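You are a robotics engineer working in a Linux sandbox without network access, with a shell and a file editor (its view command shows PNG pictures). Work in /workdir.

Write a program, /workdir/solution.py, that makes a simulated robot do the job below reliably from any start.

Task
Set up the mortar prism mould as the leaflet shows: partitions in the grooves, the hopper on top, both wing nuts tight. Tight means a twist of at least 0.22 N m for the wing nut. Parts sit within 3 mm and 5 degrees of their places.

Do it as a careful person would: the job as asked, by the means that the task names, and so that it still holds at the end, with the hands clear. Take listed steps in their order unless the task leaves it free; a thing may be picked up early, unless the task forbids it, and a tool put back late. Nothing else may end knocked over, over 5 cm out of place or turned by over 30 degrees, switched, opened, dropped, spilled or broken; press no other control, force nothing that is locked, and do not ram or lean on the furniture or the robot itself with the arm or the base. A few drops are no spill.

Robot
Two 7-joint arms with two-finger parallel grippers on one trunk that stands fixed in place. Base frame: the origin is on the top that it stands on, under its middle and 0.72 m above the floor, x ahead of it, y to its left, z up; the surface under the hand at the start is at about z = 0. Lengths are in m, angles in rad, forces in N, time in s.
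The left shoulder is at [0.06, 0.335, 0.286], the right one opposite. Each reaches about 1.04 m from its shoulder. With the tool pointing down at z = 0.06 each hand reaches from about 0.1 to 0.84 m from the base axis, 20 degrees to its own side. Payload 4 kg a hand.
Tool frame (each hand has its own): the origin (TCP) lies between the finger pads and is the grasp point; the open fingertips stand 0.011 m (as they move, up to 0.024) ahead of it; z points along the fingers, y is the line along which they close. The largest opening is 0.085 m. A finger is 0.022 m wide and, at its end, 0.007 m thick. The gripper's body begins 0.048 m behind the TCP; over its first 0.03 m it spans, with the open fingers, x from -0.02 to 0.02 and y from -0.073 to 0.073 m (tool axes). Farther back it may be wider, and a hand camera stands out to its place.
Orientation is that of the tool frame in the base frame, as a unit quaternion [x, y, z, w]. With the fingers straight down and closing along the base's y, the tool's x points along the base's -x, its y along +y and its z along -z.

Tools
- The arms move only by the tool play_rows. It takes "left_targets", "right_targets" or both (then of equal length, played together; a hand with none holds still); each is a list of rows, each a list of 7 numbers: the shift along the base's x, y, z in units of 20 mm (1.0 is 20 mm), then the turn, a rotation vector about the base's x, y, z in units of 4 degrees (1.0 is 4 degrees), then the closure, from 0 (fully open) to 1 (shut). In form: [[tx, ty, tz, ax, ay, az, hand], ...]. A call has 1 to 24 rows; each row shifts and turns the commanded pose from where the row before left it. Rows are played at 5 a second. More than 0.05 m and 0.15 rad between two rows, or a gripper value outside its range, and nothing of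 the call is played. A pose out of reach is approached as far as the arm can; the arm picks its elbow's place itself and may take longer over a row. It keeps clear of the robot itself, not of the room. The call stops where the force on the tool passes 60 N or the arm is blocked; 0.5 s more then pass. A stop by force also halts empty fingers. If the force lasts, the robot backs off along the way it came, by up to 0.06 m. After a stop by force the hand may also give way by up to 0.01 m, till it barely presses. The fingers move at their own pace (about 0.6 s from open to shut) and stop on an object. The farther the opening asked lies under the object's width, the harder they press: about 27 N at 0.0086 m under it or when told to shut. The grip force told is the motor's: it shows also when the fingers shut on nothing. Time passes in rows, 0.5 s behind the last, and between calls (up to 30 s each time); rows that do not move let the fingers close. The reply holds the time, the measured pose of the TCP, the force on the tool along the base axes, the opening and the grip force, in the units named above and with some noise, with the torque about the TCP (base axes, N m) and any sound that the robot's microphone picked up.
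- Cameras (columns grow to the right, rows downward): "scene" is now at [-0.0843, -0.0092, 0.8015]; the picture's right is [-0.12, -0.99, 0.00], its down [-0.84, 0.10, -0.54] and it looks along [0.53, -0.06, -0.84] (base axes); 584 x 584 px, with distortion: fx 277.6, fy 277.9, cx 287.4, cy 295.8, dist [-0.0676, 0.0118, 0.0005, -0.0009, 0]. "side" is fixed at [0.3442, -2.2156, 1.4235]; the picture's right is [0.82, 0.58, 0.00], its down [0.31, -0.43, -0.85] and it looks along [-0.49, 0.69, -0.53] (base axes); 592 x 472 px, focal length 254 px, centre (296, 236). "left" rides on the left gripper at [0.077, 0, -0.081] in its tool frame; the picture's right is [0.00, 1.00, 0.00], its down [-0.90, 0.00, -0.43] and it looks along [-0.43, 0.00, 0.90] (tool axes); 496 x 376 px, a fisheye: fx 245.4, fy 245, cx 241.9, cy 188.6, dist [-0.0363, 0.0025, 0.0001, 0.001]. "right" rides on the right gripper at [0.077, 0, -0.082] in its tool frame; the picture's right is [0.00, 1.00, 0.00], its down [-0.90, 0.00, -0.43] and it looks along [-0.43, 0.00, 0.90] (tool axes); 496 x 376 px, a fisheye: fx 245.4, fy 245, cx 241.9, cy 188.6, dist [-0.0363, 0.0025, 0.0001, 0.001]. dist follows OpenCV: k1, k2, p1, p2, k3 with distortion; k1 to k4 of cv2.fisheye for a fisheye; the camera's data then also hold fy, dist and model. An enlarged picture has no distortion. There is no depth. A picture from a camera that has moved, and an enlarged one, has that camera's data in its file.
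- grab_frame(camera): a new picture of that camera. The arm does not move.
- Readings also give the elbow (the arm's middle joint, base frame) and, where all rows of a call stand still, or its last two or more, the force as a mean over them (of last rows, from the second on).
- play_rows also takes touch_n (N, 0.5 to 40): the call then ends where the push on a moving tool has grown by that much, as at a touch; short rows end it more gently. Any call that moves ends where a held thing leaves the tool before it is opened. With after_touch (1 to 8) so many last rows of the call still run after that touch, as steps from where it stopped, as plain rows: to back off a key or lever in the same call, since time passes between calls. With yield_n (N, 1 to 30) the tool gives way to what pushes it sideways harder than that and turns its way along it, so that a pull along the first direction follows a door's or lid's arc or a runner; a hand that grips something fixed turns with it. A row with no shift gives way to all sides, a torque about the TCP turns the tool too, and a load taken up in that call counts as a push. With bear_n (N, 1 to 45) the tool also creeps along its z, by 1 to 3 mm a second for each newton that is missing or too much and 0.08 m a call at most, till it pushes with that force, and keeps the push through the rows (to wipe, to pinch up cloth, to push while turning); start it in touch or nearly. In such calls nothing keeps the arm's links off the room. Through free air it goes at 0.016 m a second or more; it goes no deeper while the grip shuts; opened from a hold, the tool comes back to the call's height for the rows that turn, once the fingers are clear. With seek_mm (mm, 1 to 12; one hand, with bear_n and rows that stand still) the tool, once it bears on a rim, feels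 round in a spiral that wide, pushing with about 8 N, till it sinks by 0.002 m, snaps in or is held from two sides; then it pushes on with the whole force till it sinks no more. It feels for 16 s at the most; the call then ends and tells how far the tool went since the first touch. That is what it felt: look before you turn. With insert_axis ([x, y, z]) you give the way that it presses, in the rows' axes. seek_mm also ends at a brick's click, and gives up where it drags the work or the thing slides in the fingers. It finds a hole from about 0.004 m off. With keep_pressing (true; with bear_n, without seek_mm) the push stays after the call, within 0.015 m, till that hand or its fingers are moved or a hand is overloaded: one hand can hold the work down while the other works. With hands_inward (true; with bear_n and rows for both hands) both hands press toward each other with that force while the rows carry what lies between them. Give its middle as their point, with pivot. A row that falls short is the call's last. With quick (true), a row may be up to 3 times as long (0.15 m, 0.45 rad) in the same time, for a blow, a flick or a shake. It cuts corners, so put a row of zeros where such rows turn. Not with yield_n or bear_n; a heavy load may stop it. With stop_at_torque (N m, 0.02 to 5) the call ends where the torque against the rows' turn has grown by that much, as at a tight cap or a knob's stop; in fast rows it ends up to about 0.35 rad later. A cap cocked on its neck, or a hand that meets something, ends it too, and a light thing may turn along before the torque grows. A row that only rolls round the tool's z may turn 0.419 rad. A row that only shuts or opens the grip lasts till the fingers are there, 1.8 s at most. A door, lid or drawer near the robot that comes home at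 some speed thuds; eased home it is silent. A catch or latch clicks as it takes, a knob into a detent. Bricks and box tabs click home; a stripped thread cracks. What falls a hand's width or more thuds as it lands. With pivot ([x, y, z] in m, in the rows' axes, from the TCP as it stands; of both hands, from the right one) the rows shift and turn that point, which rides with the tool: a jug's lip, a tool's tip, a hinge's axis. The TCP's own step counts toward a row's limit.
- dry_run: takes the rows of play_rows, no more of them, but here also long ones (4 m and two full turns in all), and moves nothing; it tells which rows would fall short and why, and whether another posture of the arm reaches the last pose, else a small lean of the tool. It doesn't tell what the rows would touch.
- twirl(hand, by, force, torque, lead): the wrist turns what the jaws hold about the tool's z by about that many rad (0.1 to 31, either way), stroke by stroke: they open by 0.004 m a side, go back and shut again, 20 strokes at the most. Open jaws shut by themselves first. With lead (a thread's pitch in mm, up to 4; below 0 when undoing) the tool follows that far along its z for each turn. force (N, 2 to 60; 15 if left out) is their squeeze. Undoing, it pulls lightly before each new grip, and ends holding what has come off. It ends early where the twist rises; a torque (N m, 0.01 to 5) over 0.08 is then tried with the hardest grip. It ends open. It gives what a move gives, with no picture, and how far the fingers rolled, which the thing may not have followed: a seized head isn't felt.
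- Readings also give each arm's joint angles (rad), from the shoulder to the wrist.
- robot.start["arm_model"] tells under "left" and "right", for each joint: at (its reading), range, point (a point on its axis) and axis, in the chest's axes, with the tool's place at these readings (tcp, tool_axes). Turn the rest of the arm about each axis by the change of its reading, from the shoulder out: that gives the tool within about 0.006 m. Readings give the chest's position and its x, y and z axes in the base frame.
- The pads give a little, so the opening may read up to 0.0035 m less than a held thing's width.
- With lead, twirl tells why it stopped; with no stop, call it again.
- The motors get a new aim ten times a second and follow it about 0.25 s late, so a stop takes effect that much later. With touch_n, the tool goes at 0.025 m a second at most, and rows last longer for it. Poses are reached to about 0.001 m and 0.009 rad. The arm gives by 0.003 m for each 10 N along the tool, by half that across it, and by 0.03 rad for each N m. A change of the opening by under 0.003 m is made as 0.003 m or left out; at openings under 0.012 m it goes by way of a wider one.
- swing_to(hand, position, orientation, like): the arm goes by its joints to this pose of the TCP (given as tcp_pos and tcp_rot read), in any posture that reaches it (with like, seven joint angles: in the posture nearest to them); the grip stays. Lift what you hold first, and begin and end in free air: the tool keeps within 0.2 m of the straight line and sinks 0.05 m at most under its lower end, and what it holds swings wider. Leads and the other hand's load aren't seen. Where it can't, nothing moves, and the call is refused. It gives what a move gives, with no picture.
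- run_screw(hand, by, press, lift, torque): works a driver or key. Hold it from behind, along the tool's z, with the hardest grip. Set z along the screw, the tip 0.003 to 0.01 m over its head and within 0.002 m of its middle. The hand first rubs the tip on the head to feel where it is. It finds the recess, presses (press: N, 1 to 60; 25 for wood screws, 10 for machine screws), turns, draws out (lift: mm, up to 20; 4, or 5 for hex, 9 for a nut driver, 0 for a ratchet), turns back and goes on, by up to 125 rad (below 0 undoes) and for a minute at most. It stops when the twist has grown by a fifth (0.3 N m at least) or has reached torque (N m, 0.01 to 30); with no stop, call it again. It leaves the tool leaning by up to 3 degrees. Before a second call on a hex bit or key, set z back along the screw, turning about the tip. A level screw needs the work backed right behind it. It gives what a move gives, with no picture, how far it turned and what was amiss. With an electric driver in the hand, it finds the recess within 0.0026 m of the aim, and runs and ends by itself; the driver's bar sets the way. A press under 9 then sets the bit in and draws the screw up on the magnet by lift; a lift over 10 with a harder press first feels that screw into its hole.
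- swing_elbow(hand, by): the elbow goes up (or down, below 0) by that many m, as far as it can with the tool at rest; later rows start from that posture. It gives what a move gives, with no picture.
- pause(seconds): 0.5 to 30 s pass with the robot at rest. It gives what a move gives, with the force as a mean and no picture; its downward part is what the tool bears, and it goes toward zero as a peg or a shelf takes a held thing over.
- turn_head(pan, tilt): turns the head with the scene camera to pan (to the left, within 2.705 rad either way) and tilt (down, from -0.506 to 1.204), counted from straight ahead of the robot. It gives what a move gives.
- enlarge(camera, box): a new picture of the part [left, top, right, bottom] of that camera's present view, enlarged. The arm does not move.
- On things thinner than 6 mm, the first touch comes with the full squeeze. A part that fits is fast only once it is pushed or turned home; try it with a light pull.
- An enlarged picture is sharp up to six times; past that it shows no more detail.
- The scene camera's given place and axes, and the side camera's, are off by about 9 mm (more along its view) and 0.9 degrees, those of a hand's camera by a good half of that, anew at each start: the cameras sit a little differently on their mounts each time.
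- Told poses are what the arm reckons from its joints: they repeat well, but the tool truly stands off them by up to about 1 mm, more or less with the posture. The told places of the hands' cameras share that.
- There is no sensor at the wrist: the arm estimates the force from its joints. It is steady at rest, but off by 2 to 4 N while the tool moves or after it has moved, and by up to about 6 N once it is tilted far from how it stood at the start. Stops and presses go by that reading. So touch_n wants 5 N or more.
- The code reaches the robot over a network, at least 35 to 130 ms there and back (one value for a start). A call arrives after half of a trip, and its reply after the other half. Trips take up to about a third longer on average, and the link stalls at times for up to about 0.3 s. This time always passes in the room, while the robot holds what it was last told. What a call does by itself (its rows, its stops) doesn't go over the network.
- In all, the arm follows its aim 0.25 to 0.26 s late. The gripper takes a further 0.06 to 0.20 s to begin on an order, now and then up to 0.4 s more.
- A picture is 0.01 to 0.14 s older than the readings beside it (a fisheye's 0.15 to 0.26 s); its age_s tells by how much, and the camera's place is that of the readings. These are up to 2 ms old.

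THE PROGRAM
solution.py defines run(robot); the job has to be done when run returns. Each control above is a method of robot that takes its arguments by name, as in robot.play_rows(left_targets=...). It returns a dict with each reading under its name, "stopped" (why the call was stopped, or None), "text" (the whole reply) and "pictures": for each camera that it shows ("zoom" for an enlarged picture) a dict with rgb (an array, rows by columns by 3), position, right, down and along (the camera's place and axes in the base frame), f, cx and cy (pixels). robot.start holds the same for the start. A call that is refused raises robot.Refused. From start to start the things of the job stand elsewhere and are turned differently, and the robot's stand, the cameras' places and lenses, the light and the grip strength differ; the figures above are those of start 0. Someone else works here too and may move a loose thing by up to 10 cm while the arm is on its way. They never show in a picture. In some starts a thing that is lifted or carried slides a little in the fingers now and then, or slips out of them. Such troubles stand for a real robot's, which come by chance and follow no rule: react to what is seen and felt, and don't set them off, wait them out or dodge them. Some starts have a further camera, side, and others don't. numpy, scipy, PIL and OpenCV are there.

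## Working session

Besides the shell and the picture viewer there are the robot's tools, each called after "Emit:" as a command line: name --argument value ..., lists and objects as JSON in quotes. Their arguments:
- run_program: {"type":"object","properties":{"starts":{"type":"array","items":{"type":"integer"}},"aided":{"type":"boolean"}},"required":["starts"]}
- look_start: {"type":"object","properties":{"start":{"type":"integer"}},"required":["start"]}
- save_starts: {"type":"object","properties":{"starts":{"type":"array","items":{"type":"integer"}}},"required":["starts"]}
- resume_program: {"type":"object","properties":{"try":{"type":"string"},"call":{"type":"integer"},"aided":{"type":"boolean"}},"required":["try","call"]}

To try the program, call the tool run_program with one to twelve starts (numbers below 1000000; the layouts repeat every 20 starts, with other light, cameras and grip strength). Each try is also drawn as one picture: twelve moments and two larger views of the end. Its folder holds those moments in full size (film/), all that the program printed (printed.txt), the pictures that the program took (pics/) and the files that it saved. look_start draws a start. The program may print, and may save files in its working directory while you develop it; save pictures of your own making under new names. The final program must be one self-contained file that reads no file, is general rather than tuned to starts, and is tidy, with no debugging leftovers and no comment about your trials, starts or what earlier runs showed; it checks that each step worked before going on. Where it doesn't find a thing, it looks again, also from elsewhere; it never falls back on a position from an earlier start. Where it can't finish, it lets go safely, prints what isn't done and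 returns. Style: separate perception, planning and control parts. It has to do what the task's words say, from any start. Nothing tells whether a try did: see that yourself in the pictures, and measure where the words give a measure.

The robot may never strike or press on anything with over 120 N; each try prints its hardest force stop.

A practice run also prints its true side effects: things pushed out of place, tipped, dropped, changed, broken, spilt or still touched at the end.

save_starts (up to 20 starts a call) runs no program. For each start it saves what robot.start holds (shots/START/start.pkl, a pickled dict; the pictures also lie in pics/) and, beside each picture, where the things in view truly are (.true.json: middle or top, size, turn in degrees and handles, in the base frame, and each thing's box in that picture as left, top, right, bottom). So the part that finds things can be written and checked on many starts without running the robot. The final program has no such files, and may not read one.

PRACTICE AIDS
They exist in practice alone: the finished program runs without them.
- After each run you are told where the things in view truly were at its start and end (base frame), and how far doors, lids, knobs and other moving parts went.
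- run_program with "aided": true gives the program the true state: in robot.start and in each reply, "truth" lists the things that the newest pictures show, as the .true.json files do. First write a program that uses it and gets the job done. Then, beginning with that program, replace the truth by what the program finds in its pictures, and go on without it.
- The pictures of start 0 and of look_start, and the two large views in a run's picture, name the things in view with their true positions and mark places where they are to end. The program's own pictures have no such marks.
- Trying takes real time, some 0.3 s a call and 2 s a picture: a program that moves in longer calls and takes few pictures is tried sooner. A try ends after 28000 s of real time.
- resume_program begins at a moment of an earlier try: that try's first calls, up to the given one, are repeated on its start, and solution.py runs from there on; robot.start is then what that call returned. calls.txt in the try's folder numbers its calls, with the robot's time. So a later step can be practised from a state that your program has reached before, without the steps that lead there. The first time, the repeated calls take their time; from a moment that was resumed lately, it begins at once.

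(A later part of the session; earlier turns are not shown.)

```bash
cd /workdir/dev; cat src/w_skills.py
```

```text
# ======================================================================
# Control: handling the parts
# ======================================================================

TOUCH, PUSH = 9, 10
HOVER_HIGH, HOVER_LOW = 0.045, 0.012
TIGHT, SNUG, MOST_STROKES, CLEAR_OF_WINGS = 0.45, 2 * MM, 18, NUT_SPAN + 0.012
SEATED, DEEP_IN_GROOVES = 2.5 * MM, 0.012
PAD_FRICTION = 0.58
JAW_PLAY = 0.55  # how far the jaws can turn on a nut's hub till they meet its wings
GIVE = 0.15 * MM  # how far the arm gives sideways for each newton
AIM_OFFSETS = 0.7 * MM * np.array([(0, 0), (0, 0), (1, 1), (-1, -1), (1, -1), (-1, 1)])


def turned_since(start, tool):
    """How far a tool that points down has turned clockwise, within a stroke."""
    return wrap(yaw_of(start) - yaw_of(tool) - STROKE / 2) + STROKE / 2


class Fitter(Cell):
    """Takes parts, lays them down and sets them into the mould."""

    def inspect(self, arm, thing):
        """The thing as the hand's camera shows it from close by."""
        arm.rest(1)
        found = recognise(arm.look(thing.points, margin=25), thing, self.scene.obstacles(thing))
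        self.scene.replace(thing, found)
        if not found:
            raise Lost(f"the {thing.kind.name} is not where it was seen")
        return found

    def line_up(self, plan, choose):
        """Bring the hand before the thing, and plan anew for what it sees there till the plan holds."""
        arm = plan.arm
        self.park(arm.other)
        self.ease(arm)
        for _ in range(3):
            arm.set_opening(plan.pick.opening)
            self.go(arm, [backed(plan.pick.tool)], [plan.pick.tool])
            thing = self.inspect(arm, plan.thing)
            plan = choose(thing, [arm]) if thing.kind is plan.thing.kind else None
            if not plan or distance(backed(plan.pick.tool), arm.pose) < 0.015 > angle_between(plan.pick.tool, arm.pose) / 20:
                break
        return plan

    def grasp(self, plan):
        """Bring the jaws round the thing and close them. They may stop short, if that leaves a hold."""
        arm, stance, grip, thing = plan.arm, plan.pick, plan.grip, plan.thing

        def shortfall():
            return (inverse(arm.pose) @ stance.tool)[2, 3]

        stopped = arm.move(backed(stance.tool, 0.008), 0.008, touch_n=TOUCH) or arm.move(stance.tool, 0.004, touch_n=TOUCH)
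        if stopped and thing.kind in THICKNESS and not grip.across and shortfall() < grip.bite - 6 * MM:
            arm.set_opening(0)  # this rights a plate that leans
            arm.set_opening(grip.width + 5 * MM)
            stopped = arm.move(stance.tool, 0.004, touch_n=TOUCH)
        if stopped and shortfall() < grip.bite - (2 * MM if grip.across or thing.kind in SMALL_PARTS else 9 * MM):
            stopped = arm.move(backed(arm.pose, 1.5 * MM + tip_ahead(grip.width) - tip_ahead(arm.opening)))
        if stopped:
            self.release(arm, stance)
            raise Jammed(f"the jaws do not get round the {thing.kind.name}")
        self.close_on(arm, thing, grip, stance)

    def close_on(self, arm, thing, grip, stance):
        arm.set_opening(0)
        excess = arm.opening - grip.width
        if not -5 * MM < excess < 3 * MM:
            self.release(arm, stance)
            raise (Jammed if excess > 0 else Lost)(f"the jaws do not close on the {thing.kind.name} as planned")
        arm.held = Held(thing.kind, grip, inverse(grip.tool))
        self.scene.replace(thing)

    def take_hold(self, plan):
        plan.arm.set_opening(plan.pick.opening)
        self.go(plan.arm, [backed(plan.pick.tool)], [plan.pick.tool])
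        self.grasp(plan)

    def lift_out(self, arm, stance, thing):
        if arm.move(lifted(stance.tool, 0.02), 0.005, touch_n=17) or arm.move(lifted(stance.tool)):
            arm.move(stance.tool, 0.004, touch_n=TOUCH)
            self.release(arm, stance)
            self.scene.replace(None, thing)
            raise Jammed(f"the {thing.kind.name} does not come free")

    @staticmethod
    def draw_up(arm):
        """Raise the end of a jammed plate by a long, steady pull, no harder than the pads can hold."""
        start, idle, most = arm.pose, arm.force, PAD_FRICTION * arm.reading("grasp_force")
        for _ in range(80):
            load = arm.force - idle
            if most + load[2] > 0:
                arm.move(moved(arm.pose, (*GIVE * load[:2], np.clip((most + load[2]) / 3, 1.2, 4) * MM)))
            if idle[2] - arm.force[2] > 0.6 * most:
                arm.order("pause", seconds=20)
            say('   pull',round(distance(start,arm.pose)*1e3,1),arm.force-idle,round(most,1))
            if distance(start, arm.pose) > 0.04:
                return

    def work_loose(self, plan):
        """Free a plate, which the arm holds by an end, from what jams it.

        The jaws stay round it on their way to its middle, lest it topple; they may drag it a little.
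        """
        arm, grip = plan.arm, plan.grip
        self.draw_up(arm)
        arm.move(lifted(arm.pose, -0.07), 0.004, touch_n=TOUCH)
        middle = Grip(shift(-grip.contact[0, 3]) @ grip.contact, grip.bite, grip.width)
        thing = askew(plan.thing.kind, flat_pose(*arm.part[:2, 3], RACK_HEIGHT + 0.016, yaw_of(arm.part)))
        arm.held = None
        arm.set_opening(grip.width + 8 * MM)
        for _ in range(4):
            arm.move(thing.pose @ middle.tool, 0.005, touch_n=TOUCH)
            arm.rest(2)
            seen = recognise(arm.look(thing.points, margin=40), thing, self.scene.obstacles()) or thing
            along = (inverse(thing.frame) @ seen.frame)[0, 3]
            thing = askew(thing.kind, thing.pose @ shift(along))
            say('   slid',round(along*1e3,1),six(inverse(thing.pose@middle.tool)@arm.pose))
            if abs((inverse(thing.pose) @ arm.pose @ inverse(middle.tool))[0, 3]) < 6 * MM:
                break
        stance = Stance(arm.pose, plan.pick.opening, backed)
        self.close_on(arm, thing, middle, stance)
        self.lift_out(arm, stance, thing)
        self.refit(arm, jolted=True)

    def refit(self, arm, points=(), jolted=False):
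        """Look at the held part, and at further points, and note how the part sits in the jaws.

        A partition shows little but its top edge, so its end under the camera is looked at closely too.
        """
        arm.rest(2)
        kind = arm.held.kind
        views = [arm.look(np.vstack([apply(arm.part, kind.shape.points), *points]))]
        if kind is PARTITION:
            ends = apply(arm.part, lattice([-0.076, 0.076], [0], [-PLATE_HEIGHT / 2, PLATE_HEIGHT / 2]))
            views.append(arm.look(ends[[np.linalg.norm(ends - views[0].eye, axis=1).argmin()]]))
        fit = fit_held(views, kind, arm.part, arm.pose, self.scene.obstacles(), jolted)
        if fit.support > 0.4:
            arm.held.in_tool = inverse(arm.pose) @ fit.pose
        return views

    def release(self, arm, stance):
        arm.held = None
        arm.set_opening(stance.opening)
        arm.move(stance.way(arm.pose, 0.012), 0.004)
        arm.move(stance.way(arm.pose, APPROACH - 0.012))

    def carry(self, arm, part, then):
        """Bring the held part to that pose."""
        if arm.held.kind in SMALL_PARTS and self.scene.steps[0][0].thing:
            for place in self.scene.way_round(arm.part[:3, 3], part[:3, 3]):
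                with contextlib.suppress(Blocked):
                    self.go(arm, [arm.tool_for(pose(place + height * Z, part[:3, :3])) for height in (0.1, 0.14)])
        self.go(arm, [arm.tool_for(part)], then)

    def lay_down(self, plan):
        arm, goal = plan.arm, plan.place.tool @ inverse(plan.grip.tool)
        self.carry(arm, lifted(goal, HOVER_HIGH), [arm.tool_for(goal)])
        self.refit(arm)
        if not arm.move(arm.tool_for(lifted(goal, 0.006)), 0.008, touch_n=TOUCH):
            arm.move(arm.tool_for(lifted(goal, -0.001)), 0.002, touch_n=6)
        say('  down',six(arm.pose),arm.force,arm.opening)
        self.release(arm, plan.place)
        truth(self.link,plan.result.kind.name,plan.result.pose)
        self.scene.replace(None, plan.result)

    def let_go(self, arm):
        """Put away what the hand holds; where that cannot be done, lower it onto what is below and open."""
        if arm.held:
            with contextlib.suppress(Setback):
                plan = Planner(self.scene, [arm]).putting_away(arm, standing(arm.held.kind, arm.part), arm.held.grip)
                if plan:
                    self.lay_down(plan)
        if arm.held:
            stance = Stance(arm.pose, arm.opening + 0.012, lifted)
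            arm.held = None
            arm.move(lifted(arm.pose, 0.02 - arm.pose[2, 3]), 0.005, touch_n=TOUCH)
            self.release(arm, stance)
            raise Lost("a part had to be let go")

    def hand_over(self, giver):
        """Pass a plate that is held by its edges to the other hand, which takes it by its faces."""
        taker, planner = giver.other, Planner(self.scene, self.arms)
        offers = list(itertools.islice(planner.offers(giver), 2))
        self.go(giver, offers)
        for look in (True, False):
            plan = planner.taking_over(giver, giver.pose, giver.links())
            if not plan:
                raise Setback("the other hand cannot take the plate over")
            taker.set_opening(plan.pick.opening)
            self.go(taker, [backed(plan.pick.tool)])
            say('  offer',giver.side,six(giver.pose),giver.joints.round(1),taker.joints.round(1),six(plan.grip.tool))
            if look:
                taker.rest(1)
                view = taker.look(apply(giver.part, giver.held.kind.shape.points))
                fit = fit_offered(view, giver.held.kind, giver.part, gripper_solids(giver.opening).at(giver.pose))
                if fit.support < 0.4:
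                    raise Setback("the plate does not show in the hand that offers it")
                giver.held.in_tool = inverse(giver.pose) @ fit.pose
        self.grasp(plan)
        say('  taken',six(inverse(plan.pick.tool)@taker.pose),taker.force,giver.force)
        self.release(giver, Stance(giver.pose, PLATE_HEIGHT + 0.012, backed))
        self.park(giver)

    @staticmethod
    def lead_into_grooves(arm, entry):
        """Dip a partition's far end and nose it into its groove; then let the near end down, wagging it."""
        far = -np.sign(arm.pose[:3, 0] @ entry[:3, 0])
        corner = shift(far * PARTITION_SIZE[0] / 2, 0, -PLATE_HEIGHT / 2)

        def tool(ahead, aside, depth, dip, wag):
            there = shift(far * ahead * MM, aside * MM, -depth * MM) @ turn(Z, wag * DEG) @ turn(Y, far * dip * DEG)
            return arm.tool_for(entry @ corner @ there @ inverse(corner))

        waves = np.sin(np.arange(1, 21) * np.pi / 4)
        arm.play([tool(-6, 0, depth, dip, 0) for depth, dip in ((-3, 0), (-3, 0), (1, 1.6), (6, 3.3), (6, 3.3))]
                 + [tool(ahead, 2 * wave, 6, 3.3, 0) for ahead, wave in zip(np.linspace(-3, 2, 16), waves)])
        say('   nosed',six(inverse(entry)@arm.part),arm.force,arm.reading('moment'))
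        arm.play([tool(2, 0, 6, dip, 0.9 * wave) for dip, wave in zip(np.linspace(2.2, 0, 20), waves)] + [tool(0, 0, 8, 0, 0)] * 2)

    def lower_into(self, arm, slot, goal, offset):
        """Aim by pictures of both the part and the mould, and lower the part. Returns the goal as they show it."""
        kind = slot.kind
        arm.move(arm.tool_for(lifted(goal, slot.depth + HOVER_LOW)))
        views = self.refit(arm, [apply(lifted(goal, by), kind.shape.points) for by in (0, -0.05 * (kind is NUT))])
        frame = fit_mould(views, self.scene, arm.base_frame, kind.shape.solids.at(arm.part))
        seen = frame @ inverse(arm.base_frame) @ goal
        goal = seen @ shift(*offset)
        if kind is PARTITION:
            self.lead_into_grooves(arm, lifted(goal, slot.depth))
            say('   felt',six(inverse(lifted(goal, slot.depth))@arm.part),arm.force,arm.reading('moment')); truth(self.link,'partition',arm.part)
        else:
            arm.move(arm.tool_for(lifted(goal, slot.depth + 0.003)))

        def press_down():
            """Lower the part for as long as it sinks; the rubbing of a groove can feel like a touch."""
            for _ in range(5):
                before = arm.part[2, 3]
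                arm.move(lifted(arm.pose, goal[2, 3] - before - 0.004), 0.004, touch_n=7)
                if arm.part[2, 3] < goal[2, 3] + SEATED or before - arm.part[2, 3] < 1.5 * MM:
                    break
            return arm.part[2, 3] - goal[2, 3]

        if SEATED < press_down() < slot.depth + 0.004 and kind is not PARTITION:
            say('   seek from', round((arm.part[2, 3] - goal[2, 3])*1e3,1))
            arm.rest(2, bear_n=PUSH, seek_mm=3, insert_axis=[0, 0, -1])
            press_down()
        return seen

    def insert(self, arm, slot, goal):
        """Set the held part into its slot. A partition that misses its grooves swings, and has to be grasped anew."""
        goal = arm.base_frame @ inverse(self.scene.base.frame) @ goal
        tool = arm.tool_for(goal)
        self.carry(arm, lifted(goal, slot.depth + HOVER_HIGH), [tool, *stroke(tool) * (slot.kind is NUT)])
        self.refit(arm)
        for offset in AIM_OFFSETS[:1 if slot.kind is PARTITION else None]:
            seen = self.lower_into(arm, slot, goal, offset)
            height = arm.part[2, 3] - seen[2, 3]
            if height < (DEEP_IN_GROOVES if slot.kind is PARTITION else SEATED):
                return seen
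            arm.move(lifted(arm.pose, slot.depth + HOVER_HIGH - height), 0.01)
            self.refit(arm, jolted=True)
        raise Setback(f"the {slot.kind.name} does not go in")

    def confirm(self, arm, slot, part):
        """Look at a part that was let go in its slot, and note it there if it sits right. Returns its pose as seen."""
        scene = self.scene
        arm.rest(1)
        views = [arm.look(apply(part, slot.kind.shape.points), margin=25)]
        seat = arm.base_frame @ inverse(scene.base.frame) @ scene.seat(slot)
        guesses = [flat_pose(*seat[:2, 3], part[2, 3] if slot.kind is NUT else seat[2, 3], yaw_of(part)), part]
        if slot.kind is NUT:
            guesses += [guesses[0] @ turn(Z, yaw * DEG) for yaw in range(-45, 46, 15)]
        slot.thing = None
        slot.thing, seen = find_seated(views, scene, arm.base_frame, slot, guesses)
        if not slot.thing:
            raise Lost(f"the {slot.kind.name} does not sit right")
        return seen

    @staticmethod
    def start_thread(arm, stud):
        """Give the held nut its first half turn, about the stud."""
        tool = inverse(stud) @ arm.pose
        arm.play([stud @ turn(Z, -angle) @ tool for angle in np.linspace(0, STROKE, 25)[1:]], stop_at_torque=0.3)
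        say('started',arm.pose[:3,3],arm.opening,arm.force,arm.reading('moment'))

    @staticmethod
    def pull_tight(arm, start):
        """Turn the nut in the jaws by half a turn at the most, trying the twist wherever it rises. Is it tight?"""
        idle = arm.twist
        for _ in range(12):
            stopped = arm.roll(STROKE - turned_since(start, arm.pose), 0.13, stop_at_torque=0.3)
            for _ in range(8 if stopped else 0):
                arm.roll(0.025)
                say('   twist',round(turned_since(start,arm.pose)/DEG,1),arm.opening,arm.twist,idle)
                if min(arm.twist, arm.twist - idle) > TIGHT:
                    return True
            if turned_since(start, arm.pose) > STROKE - 0.1:
                break
        return False

    def turn_down(self, arm, tool, free, most):
        """Turn a nut by half turns, the `free` ones briskly; the jaws stay at one height, and the nut sinks between them.

        Returns the angle turned, and whether the nut is tight.
        """
        total, tight = 0.0, False
        for count in range(most):
            if count:
                arm.set_opening(CLEAR_OF_WINGS)
                arm.play([tool @ turn(Z, angle) for angle in np.linspace(STROKE, 0, 11)[1:]])
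            arm.set_opening(0)
            if count < free:
                arm.roll(STROKE, stop_at_torque=TIGHT)
            else:
                tight = self.pull_tight(arm, tool)
            turned = turned_since(tool, arm.pose)
            say('stroke',count,free,tool[:3,3]*1e3,round(turned/DEG),arm.opening,arm.force,arm.reading('moment'))
            total += turned
            if tight or turned < STROKE - 0.1:
                break
            tool = moved(tool, GIVE / 2 * arm.force * (1, 1, 0))
        return total, tight

    def screw_down(self, plan, partner):
        """Run a nut down its stud and tighten it.

        A nut that bears alone would lever the hopper up, so it stops short of its sleeve till its partner is down too.
        """
        arm, slot, tool = plan.arm, plan.slot, plan.pick.tool
        self.park(arm.other)
        arm.set_opening(CLEAR_OF_WINGS)
        self.go(arm, [backed(tool)], [tool, *stroke(tool)])
        nut = self.confirm(arm, slot, arm.base_frame @ inverse(self.scene.base.frame) @ slot.thing.pose)
        tool = min((flat_pose(*nut[:2, 3], SLEEVE_TOP, yaw_of(nut) + yaw) @ plan.grip.tool for yaw in (0, np.pi)),
                   key=lambda T: angle_between(T, tool))
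        stance = Stance(tool, CLEAR_OF_WINGS, lifted)
        if arm.move(backed(tool, 0.03)) or arm.move(tool, 0.005, touch_n=TOUCH):
            self.release(arm, stance)
            raise Lost("the jaws do not get round the wing nut")
        free = int((slot.gap - 0.6 * MM) / (PITCH * STROKE / (2 * np.pi)))
        turned, tight = self.turn_down(arm, tool, free, MOST_STROKES if partner.gap < SNUG else free)
        partner.tight &= turned < JAW_PLAY + 0.35
        nut = arm.pose @ inverse(plan.grip.tool)
        self.release(arm, stance)
        self.confirm(arm, slot, nut)
        truth(self.link,'nut');truth(self.link,'sleeve')
        slot.tight = tight and slot.gap < SNUG
        if tight and not slot.tight:
            raise Setback("a wing nut binds above its sleeve")

    def perform(self, plan):
        arm = plan.arm
        self.take_hold(plan)
        self.lift_out(arm, plan.pick, plan.thing)
        if not plan.place:
            return self.hand_over(arm)
        if not plan.slot:
            return self.lay_down(plan)
        goal = self.insert(arm, plan.slot, plan.place.tool @ inverse(plan.grip.tool))
        if plan.slot.kind is NUT:
            self.start_thread(arm, goal)
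        part = arm.part
        self.release(arm, plan.place)
        self.confirm(arm, plan.slot, part)
```

```bash
cd /workdir/dev; cat src/s_plan.py src/r_scene.py
```

```text
# ======================================================================
# Planning: picking and placing
# ======================================================================

APPROACH = 0.065
AMPLE_GAP, LEAST_GAP = 5 * MM, 1.5 * MM
CLUTTER_HEIGHT = 0.035
STROKE = np.pi
MOST_LEAN, OFFER_TILT, HANDS_APART = 58 * DEG, 45 * DEG, 8 * MM


def backed(tool, by=APPROACH):
    return tool @ shift(0, 0, -by)


def lifted(T, by=APPROACH):
    return moved(T, by * Z)


def stroke(tool):
    """The poses through which the tool turns a nut, with some to spare."""
    return [tool @ turn(Z, share * STROKE) for share in (0.55, 1.1)]


class Stance:
    """A tool pose at which to close or open the jaws, the opening that leaves the most room, and the way out."""

    def __init__(self, tool, opening, way, cost=0.0):
        self.tool, self.opening, self.way, self.cost = tool, opening, way, cost


def find_stance(solids, part, grip, roll, way):
    """The stance for a grip on a part at that pose, reached along `way`; None if the hand has no room."""
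    tool = part @ grip.rolled(roll)
    shut = gripper_spheres(grip.width)
    if tool[2, 2] > -0.6 or (carried(shut, [tool])[0, :, 2] - shut.radii).min() < 1.2 * MM:
        return None
    least = body_gap(solids, shut, [tool]).min()
    if least < LEAST_GAP:
        return None
    poses = [way(tool, by) for by in (0, 0.012, 0.03, APPROACH)]
    width, options = grip.width * np.cos(roll) + grip.bite * abs(np.sin(roll)), []
    for play in (0.008, 0.005, 0.0035, 0.0025):
        opening = round(width + 2 * play, 3)
        gap = body_gap(solids, gripper_spheres(opening), poses).min()
        options.append((min(gap, least, 0.8 * play, AMPLE_GAP), opening))
        if gap > 0.8 * play:
            break
    gap, opening = max(options)
    return Stance(tool, opening, way, 3 * abs(roll) + 4 * (1 - gap / AMPLE_GAP)) if gap >= LEAST_GAP else None


class Transfer:
    """One arm takes a thing in a grip, and sets it into a slot or lays it down as `result`."""

    def __init__(self, arm, thing, grip, pick, place, cost):
        self.arm, self.thing, self.grip, self.pick, self.place, self.cost = arm, thing, grip, pick, place, cost
        self.slot, self.result = None, None


def cheapest(plans):
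    return min((plan for plan in plans if plan), key=lambda plan: plan.cost, default=None)


class Planner:
    """Plans the next move of a part, for any of the given arms."""

    def __init__(self, scene, arms):
        self.scene, self.arms, self.narrow = scene, arms, False

    def able(self, arm, thing, poses):
        """Whether the arm can lead its tool through the poses while the other arm is parked."""
        solids = BENCH + self.scene.obstacles(thing)
        router = Router(arm.kinematics, solids, arm.other.parked_body, gripper_spheres(0.03))
        if self.narrow:
            router.narrow()
        return len(router.postures(poses[0], poses[1:])) > 0

    def near(self, place, without):
        solids = self.scene.obstacles(without)
        return solids.only(solids.gaps(place[None])[:, 0] < 0.3)

    @staticmethod
    def picks(solids, thing, grip):
        for S in symmetries(thing.kind, flips=True):
            lean = tilt_of(thing.pose @ S @ grip.tool @ DOWN) if grip.across else tilt_of(thing.pose @ S)
            if thing.kind in THICKNESS and lean > MOST_LEAN:
                continue
            for roll in grip.rolls[:None if thing.rest.name == "upright" else 7]:
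                stance = find_stance(solids, thing.pose @ S, grip, roll, backed)
                if stance:
                    yield stance
                    if stance.cost < 3 * abs(roll) + 0.5:
                        break

    def strain(self, arm, pick, place, turning=False):
        """The cost of reaching far, of turning the wrist far or near to its limit, and of doing again what went wrong."""
        shoulder = arm.kinematics.shoulder
        rolls = [wrap(yaw_of(T) - np.arctan2(*(T[:2, 3] - shoulder[:2])[::-1])) for T in (pick, place)]
        reach = sum(np.linalg.norm(T[:2, 3] - shoulder[:2]) for T in (pick, place))
        at_hand = distance(backed(pick), arm.pose) < 0.03 and angle_between(pick, arm.pose) < 0.2
        wrist = 0.15 * abs(rolls[0] - rolls[1]) + 0.1 * sum(np.abs(rolls)) + turning * abs(wrap(rolls[1] - STROKE / 2))
        failed = sum((plan.arm is arm) + 2 * (angle_between(plan.pick.tool, pick) < 0.15)
                     for plan in self.scene.failures if distance(plan.pick.tool, pick) < 0.03)
        return 2 * reach + distance(pick, place) + wrist + failed - 0.5 * at_hand

    def placing(self, solids, goal, grip):
        """The stance for setting a part down at the goal, or None."""
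        if grip.tipped is None:
            return find_stance(solids, goal, grip, 0, lifted)
        tool, opening = goal @ grip.tipped @ grip.tool, grip.width + (5 * MM if grip.across else 0.012)
        hand, poses = gripper_spheres(opening), [tool, backed(tool, 0.02), backed(tool), lifted(tool, 0.02)]
        centres = apply(tool, hand.centres)
        low = centres[centres[:, 2] - hand.radii < CLUTTER_HEIGHT]
        if body_gap(solids, hand, poses).min() < AMPLE_GAP or self.scene.bare_round(low) < 0.015:
            return None
        return Stance(tool, opening, backed)

    def transfer(self, thing, grips, goals, depth=0.0, turning=False):
        """The cheapest way to bring a thing to one of the goals and to turn it there, or None."""
        at_pick, at_place = self.near(thing.place, thing), self.near(goals[0][:3, 3], thing)

        @functools.cache
        def can_pick(arm, pick):
            return self.able(arm, thing, [backed(pick.tool), pick.tool, lifted(pick.tool)])

        @functools.cache
        def can_place(arm, place):
            then = stroke(place.tool) if turning else [place.way(place.tool)]
            return self.able(arm, thing, [lifted(place.tool, APPROACH + depth), place.tool, *then])

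        best = None
        for grip in sorted(grips, key=lambda grip: grip.cost):
            if best and best.cost < grip.cost + 1.2:
                break
            places = [place for place in (self.placing(at_place, goal, grip) for goal in goals) if place]
            plans = [Transfer(arm, thing, grip, pick, place,
                              grip.cost + pick.cost + place.cost + self.strain(arm, pick.tool, place.tool, turning))
                     for pick in (self.picks(at_pick, thing, grip) if places else ())
                     for place in places for arm in self.arms]
            plans = sorted((plan for plan in plans if not best or plan.cost < best.cost), key=lambda plan: plan.cost)
            best = next((p for p in plans if can_pick(p.arm, p.pick) and can_place(p.arm, p.place)), best)
        return best

    def into_slot(self, thing):
        """The transfer of a thing into a vacant slot, or None."""
        kind, plans = thing.kind, []
        if thing.rest.name != "upright" and kind is not HOPPER:
            return None
        for slot in self.scene.vacant(kind)[:1 if kind is PARTITION else 2]:
            turns = [turn(Z, yaw) for yaw in np.arange(8) * np.pi / 4] if kind is NUT else symmetries(kind)
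            goals = [self.scene.seat(slot) @ S for S in turns]
            plans.append(self.transfer(thing, grips_for(kind), goals, slot.depth, kind is NUT))
            if plans[-1]:
                plans[-1].slot = slot
        return cheapest(plans)

    @staticmethod
    def carrying(thing):
        """The grips in which a thing can be carried to a resting place."""
        return (tipping_grips if thing.kind in SMALL_PARTS and thing.rest.name != "upright" else grips_for)(thing.kind)

    def graspable(self, thing, worst=np.inf):
        solids = self.near(thing.place, thing)
        return any(pick.cost + grip.cost < worst and self.able(arm, thing, [backed(pick.tool), pick.tool])
                   for grip in self.carrying(thing) for pick in self.picks(solids, thing, grip) for arm in self.arms)

    def resting_places(self, thing, flat=False):
        """The thing as it could stand, or lie flat, on the bare bench or base plate; handy places first."""
        scene, solids, rest = self.scene, self.scene.obstacles(thing), thing.kind.rests[flat]
        seats = np.array([scene.seat(slot)[:3, 3] for slot in scene.vacant(thing.kind)[:1] if thing.kind is not PARTITION]
                         or [scene.base.place])
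        spots, room = scene.spots[scene.elbow_room > 0.045], scene.elbow_room[scene.elbow_room > 0.045]
        way = np.linalg.norm(spots - seats[0], axis=1) + 0.5 * np.linalg.norm(spots - thing.place, axis=1)
        cramped = sum(np.maximum(0.24 - np.linalg.norm((spots - arm.kinematics.shoulder)[:, :2], axis=1), 0) for arm in self.arms)
        spots = spots[np.argsort(way + 3 * (np.maximum(0.2 - spots[:, 0], 0) + cramped) - 4 * np.minimum(room, 0.08))]
        gap = 0.045 if thing.kind in SMALL_PARTS else 0.025
        tried = []
        for spot in [scene.base.place] * (thing.kind is END_PLATE) + list(spots):
            if not within_reach(spot) or any(np.linalg.norm(spot - other) < 0.04 for other in tried):
                continue
            tried.append(spot)
            ground = ground_at(scene.base, spot)
            standing_out = solids.only(solids.corners()[..., 2].max(axis=1) > ground + MM)
            for yaw in yaw_of(thing.frame) + np.array([0, 1, -1, 2, -2, 3, -3, 4]) * np.pi / 4:
                there = Thing(thing.kind, rest, flat_pose(*spot[:2], ground + rest.lowest, yaw), 1.0, ground)
                if standing_out.gaps(there.points).min() > gap and (ground or scene.bare_round(there.points) > 0.025):
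                    yield there
            if len(tried) > 60:
                return

    def staging(self, thing, helpers):
        """A transfer to a resting place from which the helpers can set the thing into its slot, or None."""
        turns = symmetries(thing.kind) if thing.kind is SLEEVE else [np.eye(4)]
        for there in self.resting_places(thing) if self.graspable(thing) else ():
            plan = self.transfer(thing, self.carrying(thing), [there.pose @ S for S in turns])
            if plan and Planner(self.scene.supposing(thing, there).when_due(thing.kind), helpers).into_slot(there):
                plan.result = there
                return plan
        return None

    def putting_away(self, arm, thing, grip):
        """A transfer that lays a thing, which the arm holds already, in a resting place; or None."""
        flat = grip.across and thing.kind in THICKNESS
        for there in self.resting_places(thing, flat):
            if flat and (there.pose @ grip.tool)[2, 2] > 0:
                there = askew(thing.kind, there.pose @ HALF_TURN)
            place = self.placing(self.near(there.place, thing), there.pose, grip)
            if place and self.able(arm, thing, [lifted(place.tool), place.tool, place.way(place.tool)]):
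                plan = Transfer(arm, thing, grip, None, place, place.cost)
                plan.result = there
                return plan
        return None

    def tightening(self, slot):
        """The transfer that takes a nut on its stud and only turns it, or None."""
        scene = copy.copy(self.scene)
        scene.steps = [[other for other in step if other is not slot] for step in scene.steps]
        solids = Planner(scene, self.arms).near(slot.thing.place, None)
        grip = grips_for(NUT)[0]
        nut = standing(NUT, flat_pose(*self.scene.seat(slot)[:2, 3], SLEEVE_TOP + MM, yaw_of(slot.thing.pose)))
        plans = [Transfer(arm, nut, grip, pick, pick, self.strain(arm, pick.tool, pick.tool, True))
                 for pick in self.picks(solids, nut, grip) for arm in self.arms]
        for plan in plans:
            plan.slot = slot
        return cheapest(p for p in plans if self.able(p.arm, None, [backed(p.pick.tool), p.pick.tool, *stroke(p.pick.tool)]))

    def taking(self, thing, grips):
        """The cheapest transfer that only takes a thing, or None."""
        solids, best = self.near(thing.place, thing), None
        for grip in sorted(grips, key=lambda grip: grip.cost):
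            if best and best.cost < grip.cost + 3:
                break
            plans = [Transfer(arm, thing, grip, pick, None, grip.cost + pick.cost / 2 + self.strain(arm, pick.tool, pick.tool))
                     for pick in self.picks(solids, thing, grip) for arm in self.arms]
            best = cheapest([best] + [p for p in plans if (not best or p.cost < best.cost)
                                      and self.able(p.arm, thing, [backed(p.pick.tool), p.pick.tool, lifted(p.pick.tool)])])
        return best

    def loosenings(self, thing):
        """The transfers that take a plate by an end; first by the one that juts out over the bare bench."""
        if thing.kind not in THICKNESS or thing.place[2] > PLATE_HEIGHT + RACK_HEIGHT:
            return []
        plans = [self.taking(thing, [grip for grip in end_grips(thing.kind) if grip.contact[0, 3] * side > 0]) for side in (-1, 1)]
        return sorted(filter(None, plans), key=lambda plan: plan.cost - 600 * self.scene.bareness(plan.pick.tool[:3, 3]))

    def taking_over(self, giver, tool, links):
        """The other arm's transfer for the plate that the giver holds out, with its tool and links there; or None."""
        taker, kind, solids = giver.other, giver.held.kind, BENCH + self.scene.obstacles()
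        part, opening = tool @ giver.held.in_tool, round(THICKNESS[kind] + 0.018, 3)
        hand = gripper_spheres(opening) + gripper_spheres(THICKNESS[kind])
        jaws = (gripper_spheres(PLATE_HEIGHT) + gripper_spheres(PLATE_HEIGHT + 0.012)).at(tool)
        router = Router(taker.kinematics, solids, links, gripper_spheres(opening))
        for grip in sorted(taking_grips(kind), key=lambda grip: grip.cost):
            for S in symmetries(PARTITION, flips=True):
                T = part @ S @ grip.tool
                if (T[2, 2] < -0.4 and sphere_gap(carried(hand, [T, backed(T, 0.03)]), hand.radii, jaws.centres, jaws.radii).min()
                        > HANDS_APART and len(router.postures(backed(T), [T]))):
                    if kind is END_PLATE and S[1, 1] < 0:
                        grip = Grip(HALF_TURN @ grip.contact, grip.bite, grip.width)
                    return Transfer(taker, standing(kind, T @ inverse(grip.tool)), grip, Stance(T, opening, backed), None, grip.cost)
        return None

    def offers(self, giver):
        """Tool poses at which the giver can hold out its plate, aslant, so that the other arm can take it by its faces."""
        side, (x, y, _) = np.sign(giver.kinematics.shoulder[1]), self.scene.base.place
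        router = Router(giver.kinematics, BENCH + self.scene.obstacles(), Spheres([-X], 0), giver.hand())
        for aside, height, ahead, yaw in itertools.product((0.22, -0.22, 0), (0.14, 0.19), (0.03, 0.1), (0, np.pi)):
            part = shift(x + ahead, y + aside, height) @ turn(X, -side * OFFER_TILT) @ DOWN @ turn(Z, yaw)
            roll = np.arcsin(giver.held.in_tool[2, 2]) * np.sign(giver.held.in_tool[1, 2])
            tool = part @ turn(X, roll / 2)
            postures = router.postures(tool, [backed(tool)]) if router.hand_gap([tool])[0] > 0.03 else ()
            if len(postures):
                centres, radii, _ = link_spheres(giver.kinematics, postures[:1])
                if self.taking_over(giver, tool, Spheres(centres[0], radii)):
                    yield tool

    def next_move(self, things, helpers):
        """A move for one of the things: straight into a slot if possible, else to a resting place or to the other hand."""
        fallen = [thing for thing in things if thing.kind in THICKNESS and thing.rest.name != "upright"]
        for self.narrow in (False, True):
            plan = (cheapest(self.into_slot(thing) for thing in things)
                    or next(filter(None, (self.staging(thing, helpers) for thing in things)), None)
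                    or cheapest(self.taking(thing, edge_grips(thing.kind)) for thing in fallen))
            if plan:
                return plan
        return None


# ======================================================================
# Planning: the scene, the leaflet's steps, and ways to hold each part
# ======================================================================

BENCH = box(-1, 2, -2, 2, -1, 0)
HALF_TURN = turn(Z, np.pi)
TIPPING_TILT = 33 * DEG


class Slot:
    """A part's place in the base plate's frame. From `depth` above it the part can touch the mould."""

    def __init__(self, kind, seat, depth):
        self.kind, self.seat, self.depth = kind, seat, depth
        self.thing, self.tight = None, False

    @property
    def done(self):
        return bool(self.thing) and (self.tight or self.kind is not NUT)

    @property
    def gap(self):
        """How far a nut on its stud is above its sleeve."""
        return self.thing.pose[2, 3] - SLEEVE_TOP


def leaflet_steps():
    plates, rim = BASE_TOP + PLATE_HEIGHT / 2, BASE_TOP + PLATE_HEIGHT
    ears = rim + EAR_THICKNESS
    return [[Slot(END_PLATE, turn(Z, yaw) @ shift(0, -PIN_Y, plates), PIN_TOP - BASE_TOP) for yaw in (0, np.pi)],
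            [Slot(PARTITION, flat_pose(x, 0, plates, np.pi / 2), PLATE_HEIGHT) for x in GROOVES],
            [Slot(HOPPER, flat_pose(0, 0, rim, np.pi / 2), STUD_TOP - rim)],
            [Slot(SLEEVE, shift(0, y, ears + SLEEVE_HEIGHT / 2), STUD_TOP - ears) for y in (-STUD_Y, STUD_Y)],
            [Slot(NUT, shift(0, y, STUD_TOP - 4 * MM), 4 * MM) for y in (-STUD_Y, STUD_Y)]]


class Scene:
    """What is known of the room, the base plate, the loose parts and those set in their slots."""

    def __init__(self):
        self.room, self.base, self.things = Solids(), None, []
        self.steps, self.failures, self.mishaps = leaflet_steps(), [], []
        self.spots, self.elbow_room = np.empty((0, 3)), np.empty(0)

    @property
    def slots(self):
        return [slot for step in self.steps for slot in step]

    def vacant(self, kind):
        return [slot for slot in self.slots if slot.kind is kind and not slot.thing]

    def open_slots(self):
        """The unfinished slots of the leaflet's first unfinished step."""
        return next(filter(None, ([slot for slot in step if not slot.done] for step in self.steps)), [])

    def assembled(self):
        return [self.base] + [slot.thing for slot in self.slots if slot.thing]

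    def wanted(self):
        return {kind: len(self.vacant(kind)) for kind in PARTS}

    def fixed(self):
        return self.room + union(thing.solids for thing in self.assembled())

    def obstacles(self, without=None):
        return self.fixed() + union(thing.solids for thing in self.things if thing is not without)

    def mould(self):
        """All that is assembled, as one shape in the base plate's frame."""
        back = inverse(self.base.frame)
        return Group([(thing.kind.shape, back @ thing.pose) for thing in self.assembled()])

    def seat(self, slot):
        """Where the slot's part has to go. Partitions follow the end plates, which have play on their pins."""
        seat = self.base.frame @ slot.seat
        if slot.kind is PARTITION:
            ends = []
            for plate in (other.thing for other in self.steps[0]):
                grooves = apply(plate.pose, [(x, 0, 0) for x in GROOVES])
                ends.append(grooves[np.linalg.norm(grooves - seat[:3, 3], axis=1).argmin()])
            way = ends[1] - ends[0]
            seat = flat_pose(*np.mean(ends, axis=0)[:2], seat[2, 3], np.arctan2(way[1], way[0]))
        return seat

    def way_round(self, start, end):
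        """Places to pass between two others, so that a small part is not carried over the mould's open cells."""
        cells = box(-0.1, 0.1, -0.105, 0.105, -1, 1).at(self.base.frame)
        corners = apply(self.base.frame, lattice([-0.125, 0.125], [-0.135, 0.135], [0]))
        ways = [np.array([start, *via, end]) * (1, 1, 0) for count in range(3) for via in itertools.permutations(corners, count)]
        ways = [way for way in ways if not any(cells.hide(b[None], a)[0] for a, b in zip(way, way[1:]))]
        return min(ways, key=lambda way: np.linalg.norm(np.diff(way, axis=0), axis=1).sum(), default=[])[1:-1]

    def bare_round(self, points):
        """How far the bare bench top reaches round the points, at the least."""
        nearest = np.linalg.norm(self.spots[:, None, :2] - points[::1 + len(points) // 40, :2], axis=2).argmin(axis=0)
        return self.elbow_room[nearest].min()

    def bareness(self, place):
        """How far the bare bench top reaches round the spots near a place, on average."""
        return self.elbow_room[np.linalg.norm(self.spots[:, :2] - place[:2], axis=1) < 0.06].mean()

    def replace(self, thing, other=None):
        self.things = [t for t in self.things if t is not thing] + [other] * bool(other)

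    def supposing(self, thing, other):
        """This scene with one loose thing put in another's stead."""
        scene = copy.copy(self)
        scene.replace(thing, other)
        return scene

    def when_due(self, kind):
        """This scene as it will be when the turn of that kind of part has come."""
        scene = copy.copy(self)
        scene.steps = [[copy.copy(slot) for slot in step] for step in self.steps]
        for slot in itertools.takewhile(lambda slot: slot.kind is not kind, scene.slots):
            slot.thing = slot.thing or standing(slot.kind, scene.seat(slot))
            scene.things = [thing for thing in scene.things if thing.kind is not slot.kind]
        return scene


def standing(kind, part):
    """The thing for an upright part at that pose."""
    rest = kind.rests[0]
    frame = part @ inverse(rest.lay)
    return Thing(kind, rest, frame, 1.0, frame[2, 3] - rest.height)


def symmetries(kind, flips=False):
    """The turns that leave a part looking the same; with `flips`, also those that stand it on its head."""
    count = {END_PLATE: 1, SLEEVE: 12}.get(kind, 2)
    turns = [turn(Z, 2 * np.pi * i / count) for i in range(count)]
    return turns + [S @ turn(Y, np.pi) for S in turns if flips and kind not in (HOPPER, NUT)]


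class Grip:
    """A way to hold a part. `contact` is the middle of the pads' touch, with the tool's axes, in the part's frame.

    The pads cover the length `bite` of the part, and `width` of it lies between them. Where the hand cannot
    set the part down upright, `tipped` stands it on its rim, so near upright that it rights itself when let go.
    """

    def __init__(self, contact, bite, width, cost=0.0, rolls=(0,)):
        self.contact, self.bite, self.width, self.cost, self.rolls = contact, bite, width, cost, rolls
        self.tool, self.tipped = self.rolled(0), None

    @property
    def across(self):
        """Whether the jaws close along the part's z, as on the edges of a plate."""
        return bool(abs(self.contact[2, 1]) > 0.7)

    def rolled(self, roll):
        """The tool's pose; with a roll about the part's x, the closing jaws tip the part to suit them."""
        centre = pose(self.contact[:3, 3])
        tip = shift(0, 0, self.bite / 2 - tip_ahead(self.width))
        return centre @ turn(X, roll) @ inverse(centre) @ self.contact @ tip


def from_above(x, top, bite, width, pitch, cost, rolls=(0,)):
    contact = shift(x, 0, top - bite / 2 * np.cos(pitch)) @ DOWN @ turn(Y, pitch)
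    return Grip(contact, bite, width, cost + abs(pitch) / (30 * DEG), rolls)


def grips_for(kind):
    """The grips in which a part can be set into the mould."""
    pitches = np.array([0, -12, 12, -25, 25, -35, 35]) * DEG
    if kind is HOPPER:
        return [from_above(0, HOPPER_HEIGHT, 0.018, 0.056, pitch, 0) for pitch in pitches[:5]]
    if kind is SLEEVE:
        return [from_above(0, SLEEVE_HEIGHT / 2, bite, 2 * SLEEVE_RADIUS, pitch, 200 * (0.016 - bite))
                for bite in (0.016, 0.010) for pitch in (*pitches, -50 * DEG, 50 * DEG)]
    if kind is NUT:
        return [from_above(0, HUB_HEIGHT, 0.010, 2 * HUB_RADIUS, 0, 0)]
    rolls = np.array([0, -10, 10, -18, 18, -26, 26, -34, 34, -42, 42]) * DEG
    grips = [from_above(x, PLATE_HEIGHT / 2, bite, THICKNESS[kind], pitch, 120 * (abs(x) + 0.02 - bite), rolls)
             for x in ((0, -0.012, 0.012) if kind is PARTITION else (0,))
             for bite in (0.020, 0.014) for pitch in pitches]
    turned = [Grip(HALF_TURN @ grip.contact, grip.bite, grip.width, grip.cost, rolls) for grip in grips]
    return grips + turned * (kind is END_PLATE)


def edge_grips(kind):
    """Grips for a plate that lies on a face: across its whole width, with the tool rolled against it if need be."""
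    half_thick, half_wide, grips = THICKNESS[kind] / 2, PLATE_HEIGHT / 2, []
    for x, pitch, roll, bite, face in itertools.product(
            (0.016, -0.016, 0, 0.03, -0.03), np.array([0, -12, 12]) * DEG, np.array([0, -6, 6, -15, 15, -28, 28]) * DEG,
            (2 * half_thick - 1.5 * MM, 6 * MM, 4 * MM), (np.eye(4), HALF_TURN)[:1 + (kind is END_PLATE)]):
        sine, cosine = abs(np.sin(roll)), np.cos(roll)
        contact = (face @ turn(X, -np.pi / 2) @ shift(x) @ DOWN @ turn(X, roll) @ turn(Y, pitch)
                   @ shift(0, 0, half_wide * sine - half_thick * cosine + bite / 2))
        cost = 60 * abs(abs(x) - 0.016) + 4 * abs(pitch) + 6 * abs(roll) + 500 * (2 * half_thick - bite)
        grips.append(Grip(contact, bite, 2 * (half_wide * cosine + half_thick * sine), cost))
    return grips


def end_grips(kind):
    """Deep grips near the ends of a standing plate, where a pull has leverage."""
    return [from_above(x, PLATE_HEIGHT / 2, 0.024, THICKNESS[kind], pitch * DEG, 60 * (0.072 - abs(x)))
            for x in (0.072, -0.072, 0.055, -0.055, 0.04, -0.04) for pitch in (0, -12, 12, -25, 25, -35, 35)]


def taking_grips(kind):
    """Grips on the faces of a plate that the other hand holds out, off its middle to make room for both."""
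    return [from_above(x, PLATE_HEIGHT / 2, 0.018, THICKNESS[kind], pitch * DEG, 120 * abs(x))
            for x in np.arange(-0.04, 0.041, 0.0025) for pitch in (0, -12, 12)]


def tipping_grips(kind):
    """Grips for a small part on its side: on the rims of its end faces or, for a sleeve, across its barrel."""
    length, radius, middle = (HUB_HEIGHT, HUB_RADIUS, HUB_HEIGHT / 2) if kind is NUT else (SLEEVE_HEIGHT, SLEEVE_RADIUS, 0)
    axis, grips = shift(0, 0, middle) @ turn(X, np.pi / 2), []
    bite, rolls = 4 * MM, np.array([0, -8, 8, -16, 16]) * DEG
    for pitch in (0, -10, 10, -25, 25):
        contact = axis @ turn(Y, pitch * DEG) @ shift(0, 0, bite / 2 - radius)
        grips += [Grip(contact @ side, bite, length, abs(pitch) / 20 + (kind is SLEEVE), rolls) for side in (np.eye(4), HALF_TURN)]
    for lean in (12, 0, 22) * (kind is SLEEVE):
        contact = shift(0, 0, 0.003) @ turn(Y, (90 - lean) * DEG) @ DOWN @ shift(0, 0, -0.001)
        grips += [Grip(contact @ side, 0.010, 2 * radius, abs(lean - 12) / 30, rolls) for side in (np.eye(4), HALF_TURN)]
    for grip in grips:
        out = -grip.tool[:3, 2]
        level = unit(out * (1, 1, 0))
        rim = pose((middle - length / 2) * Z - radius * level)
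        grip.tipped = rim @ turn(np.cross(level, Z), TIPPING_TILT - np.arcsin(out[2])) @ inverse(rim)
    return grips
```

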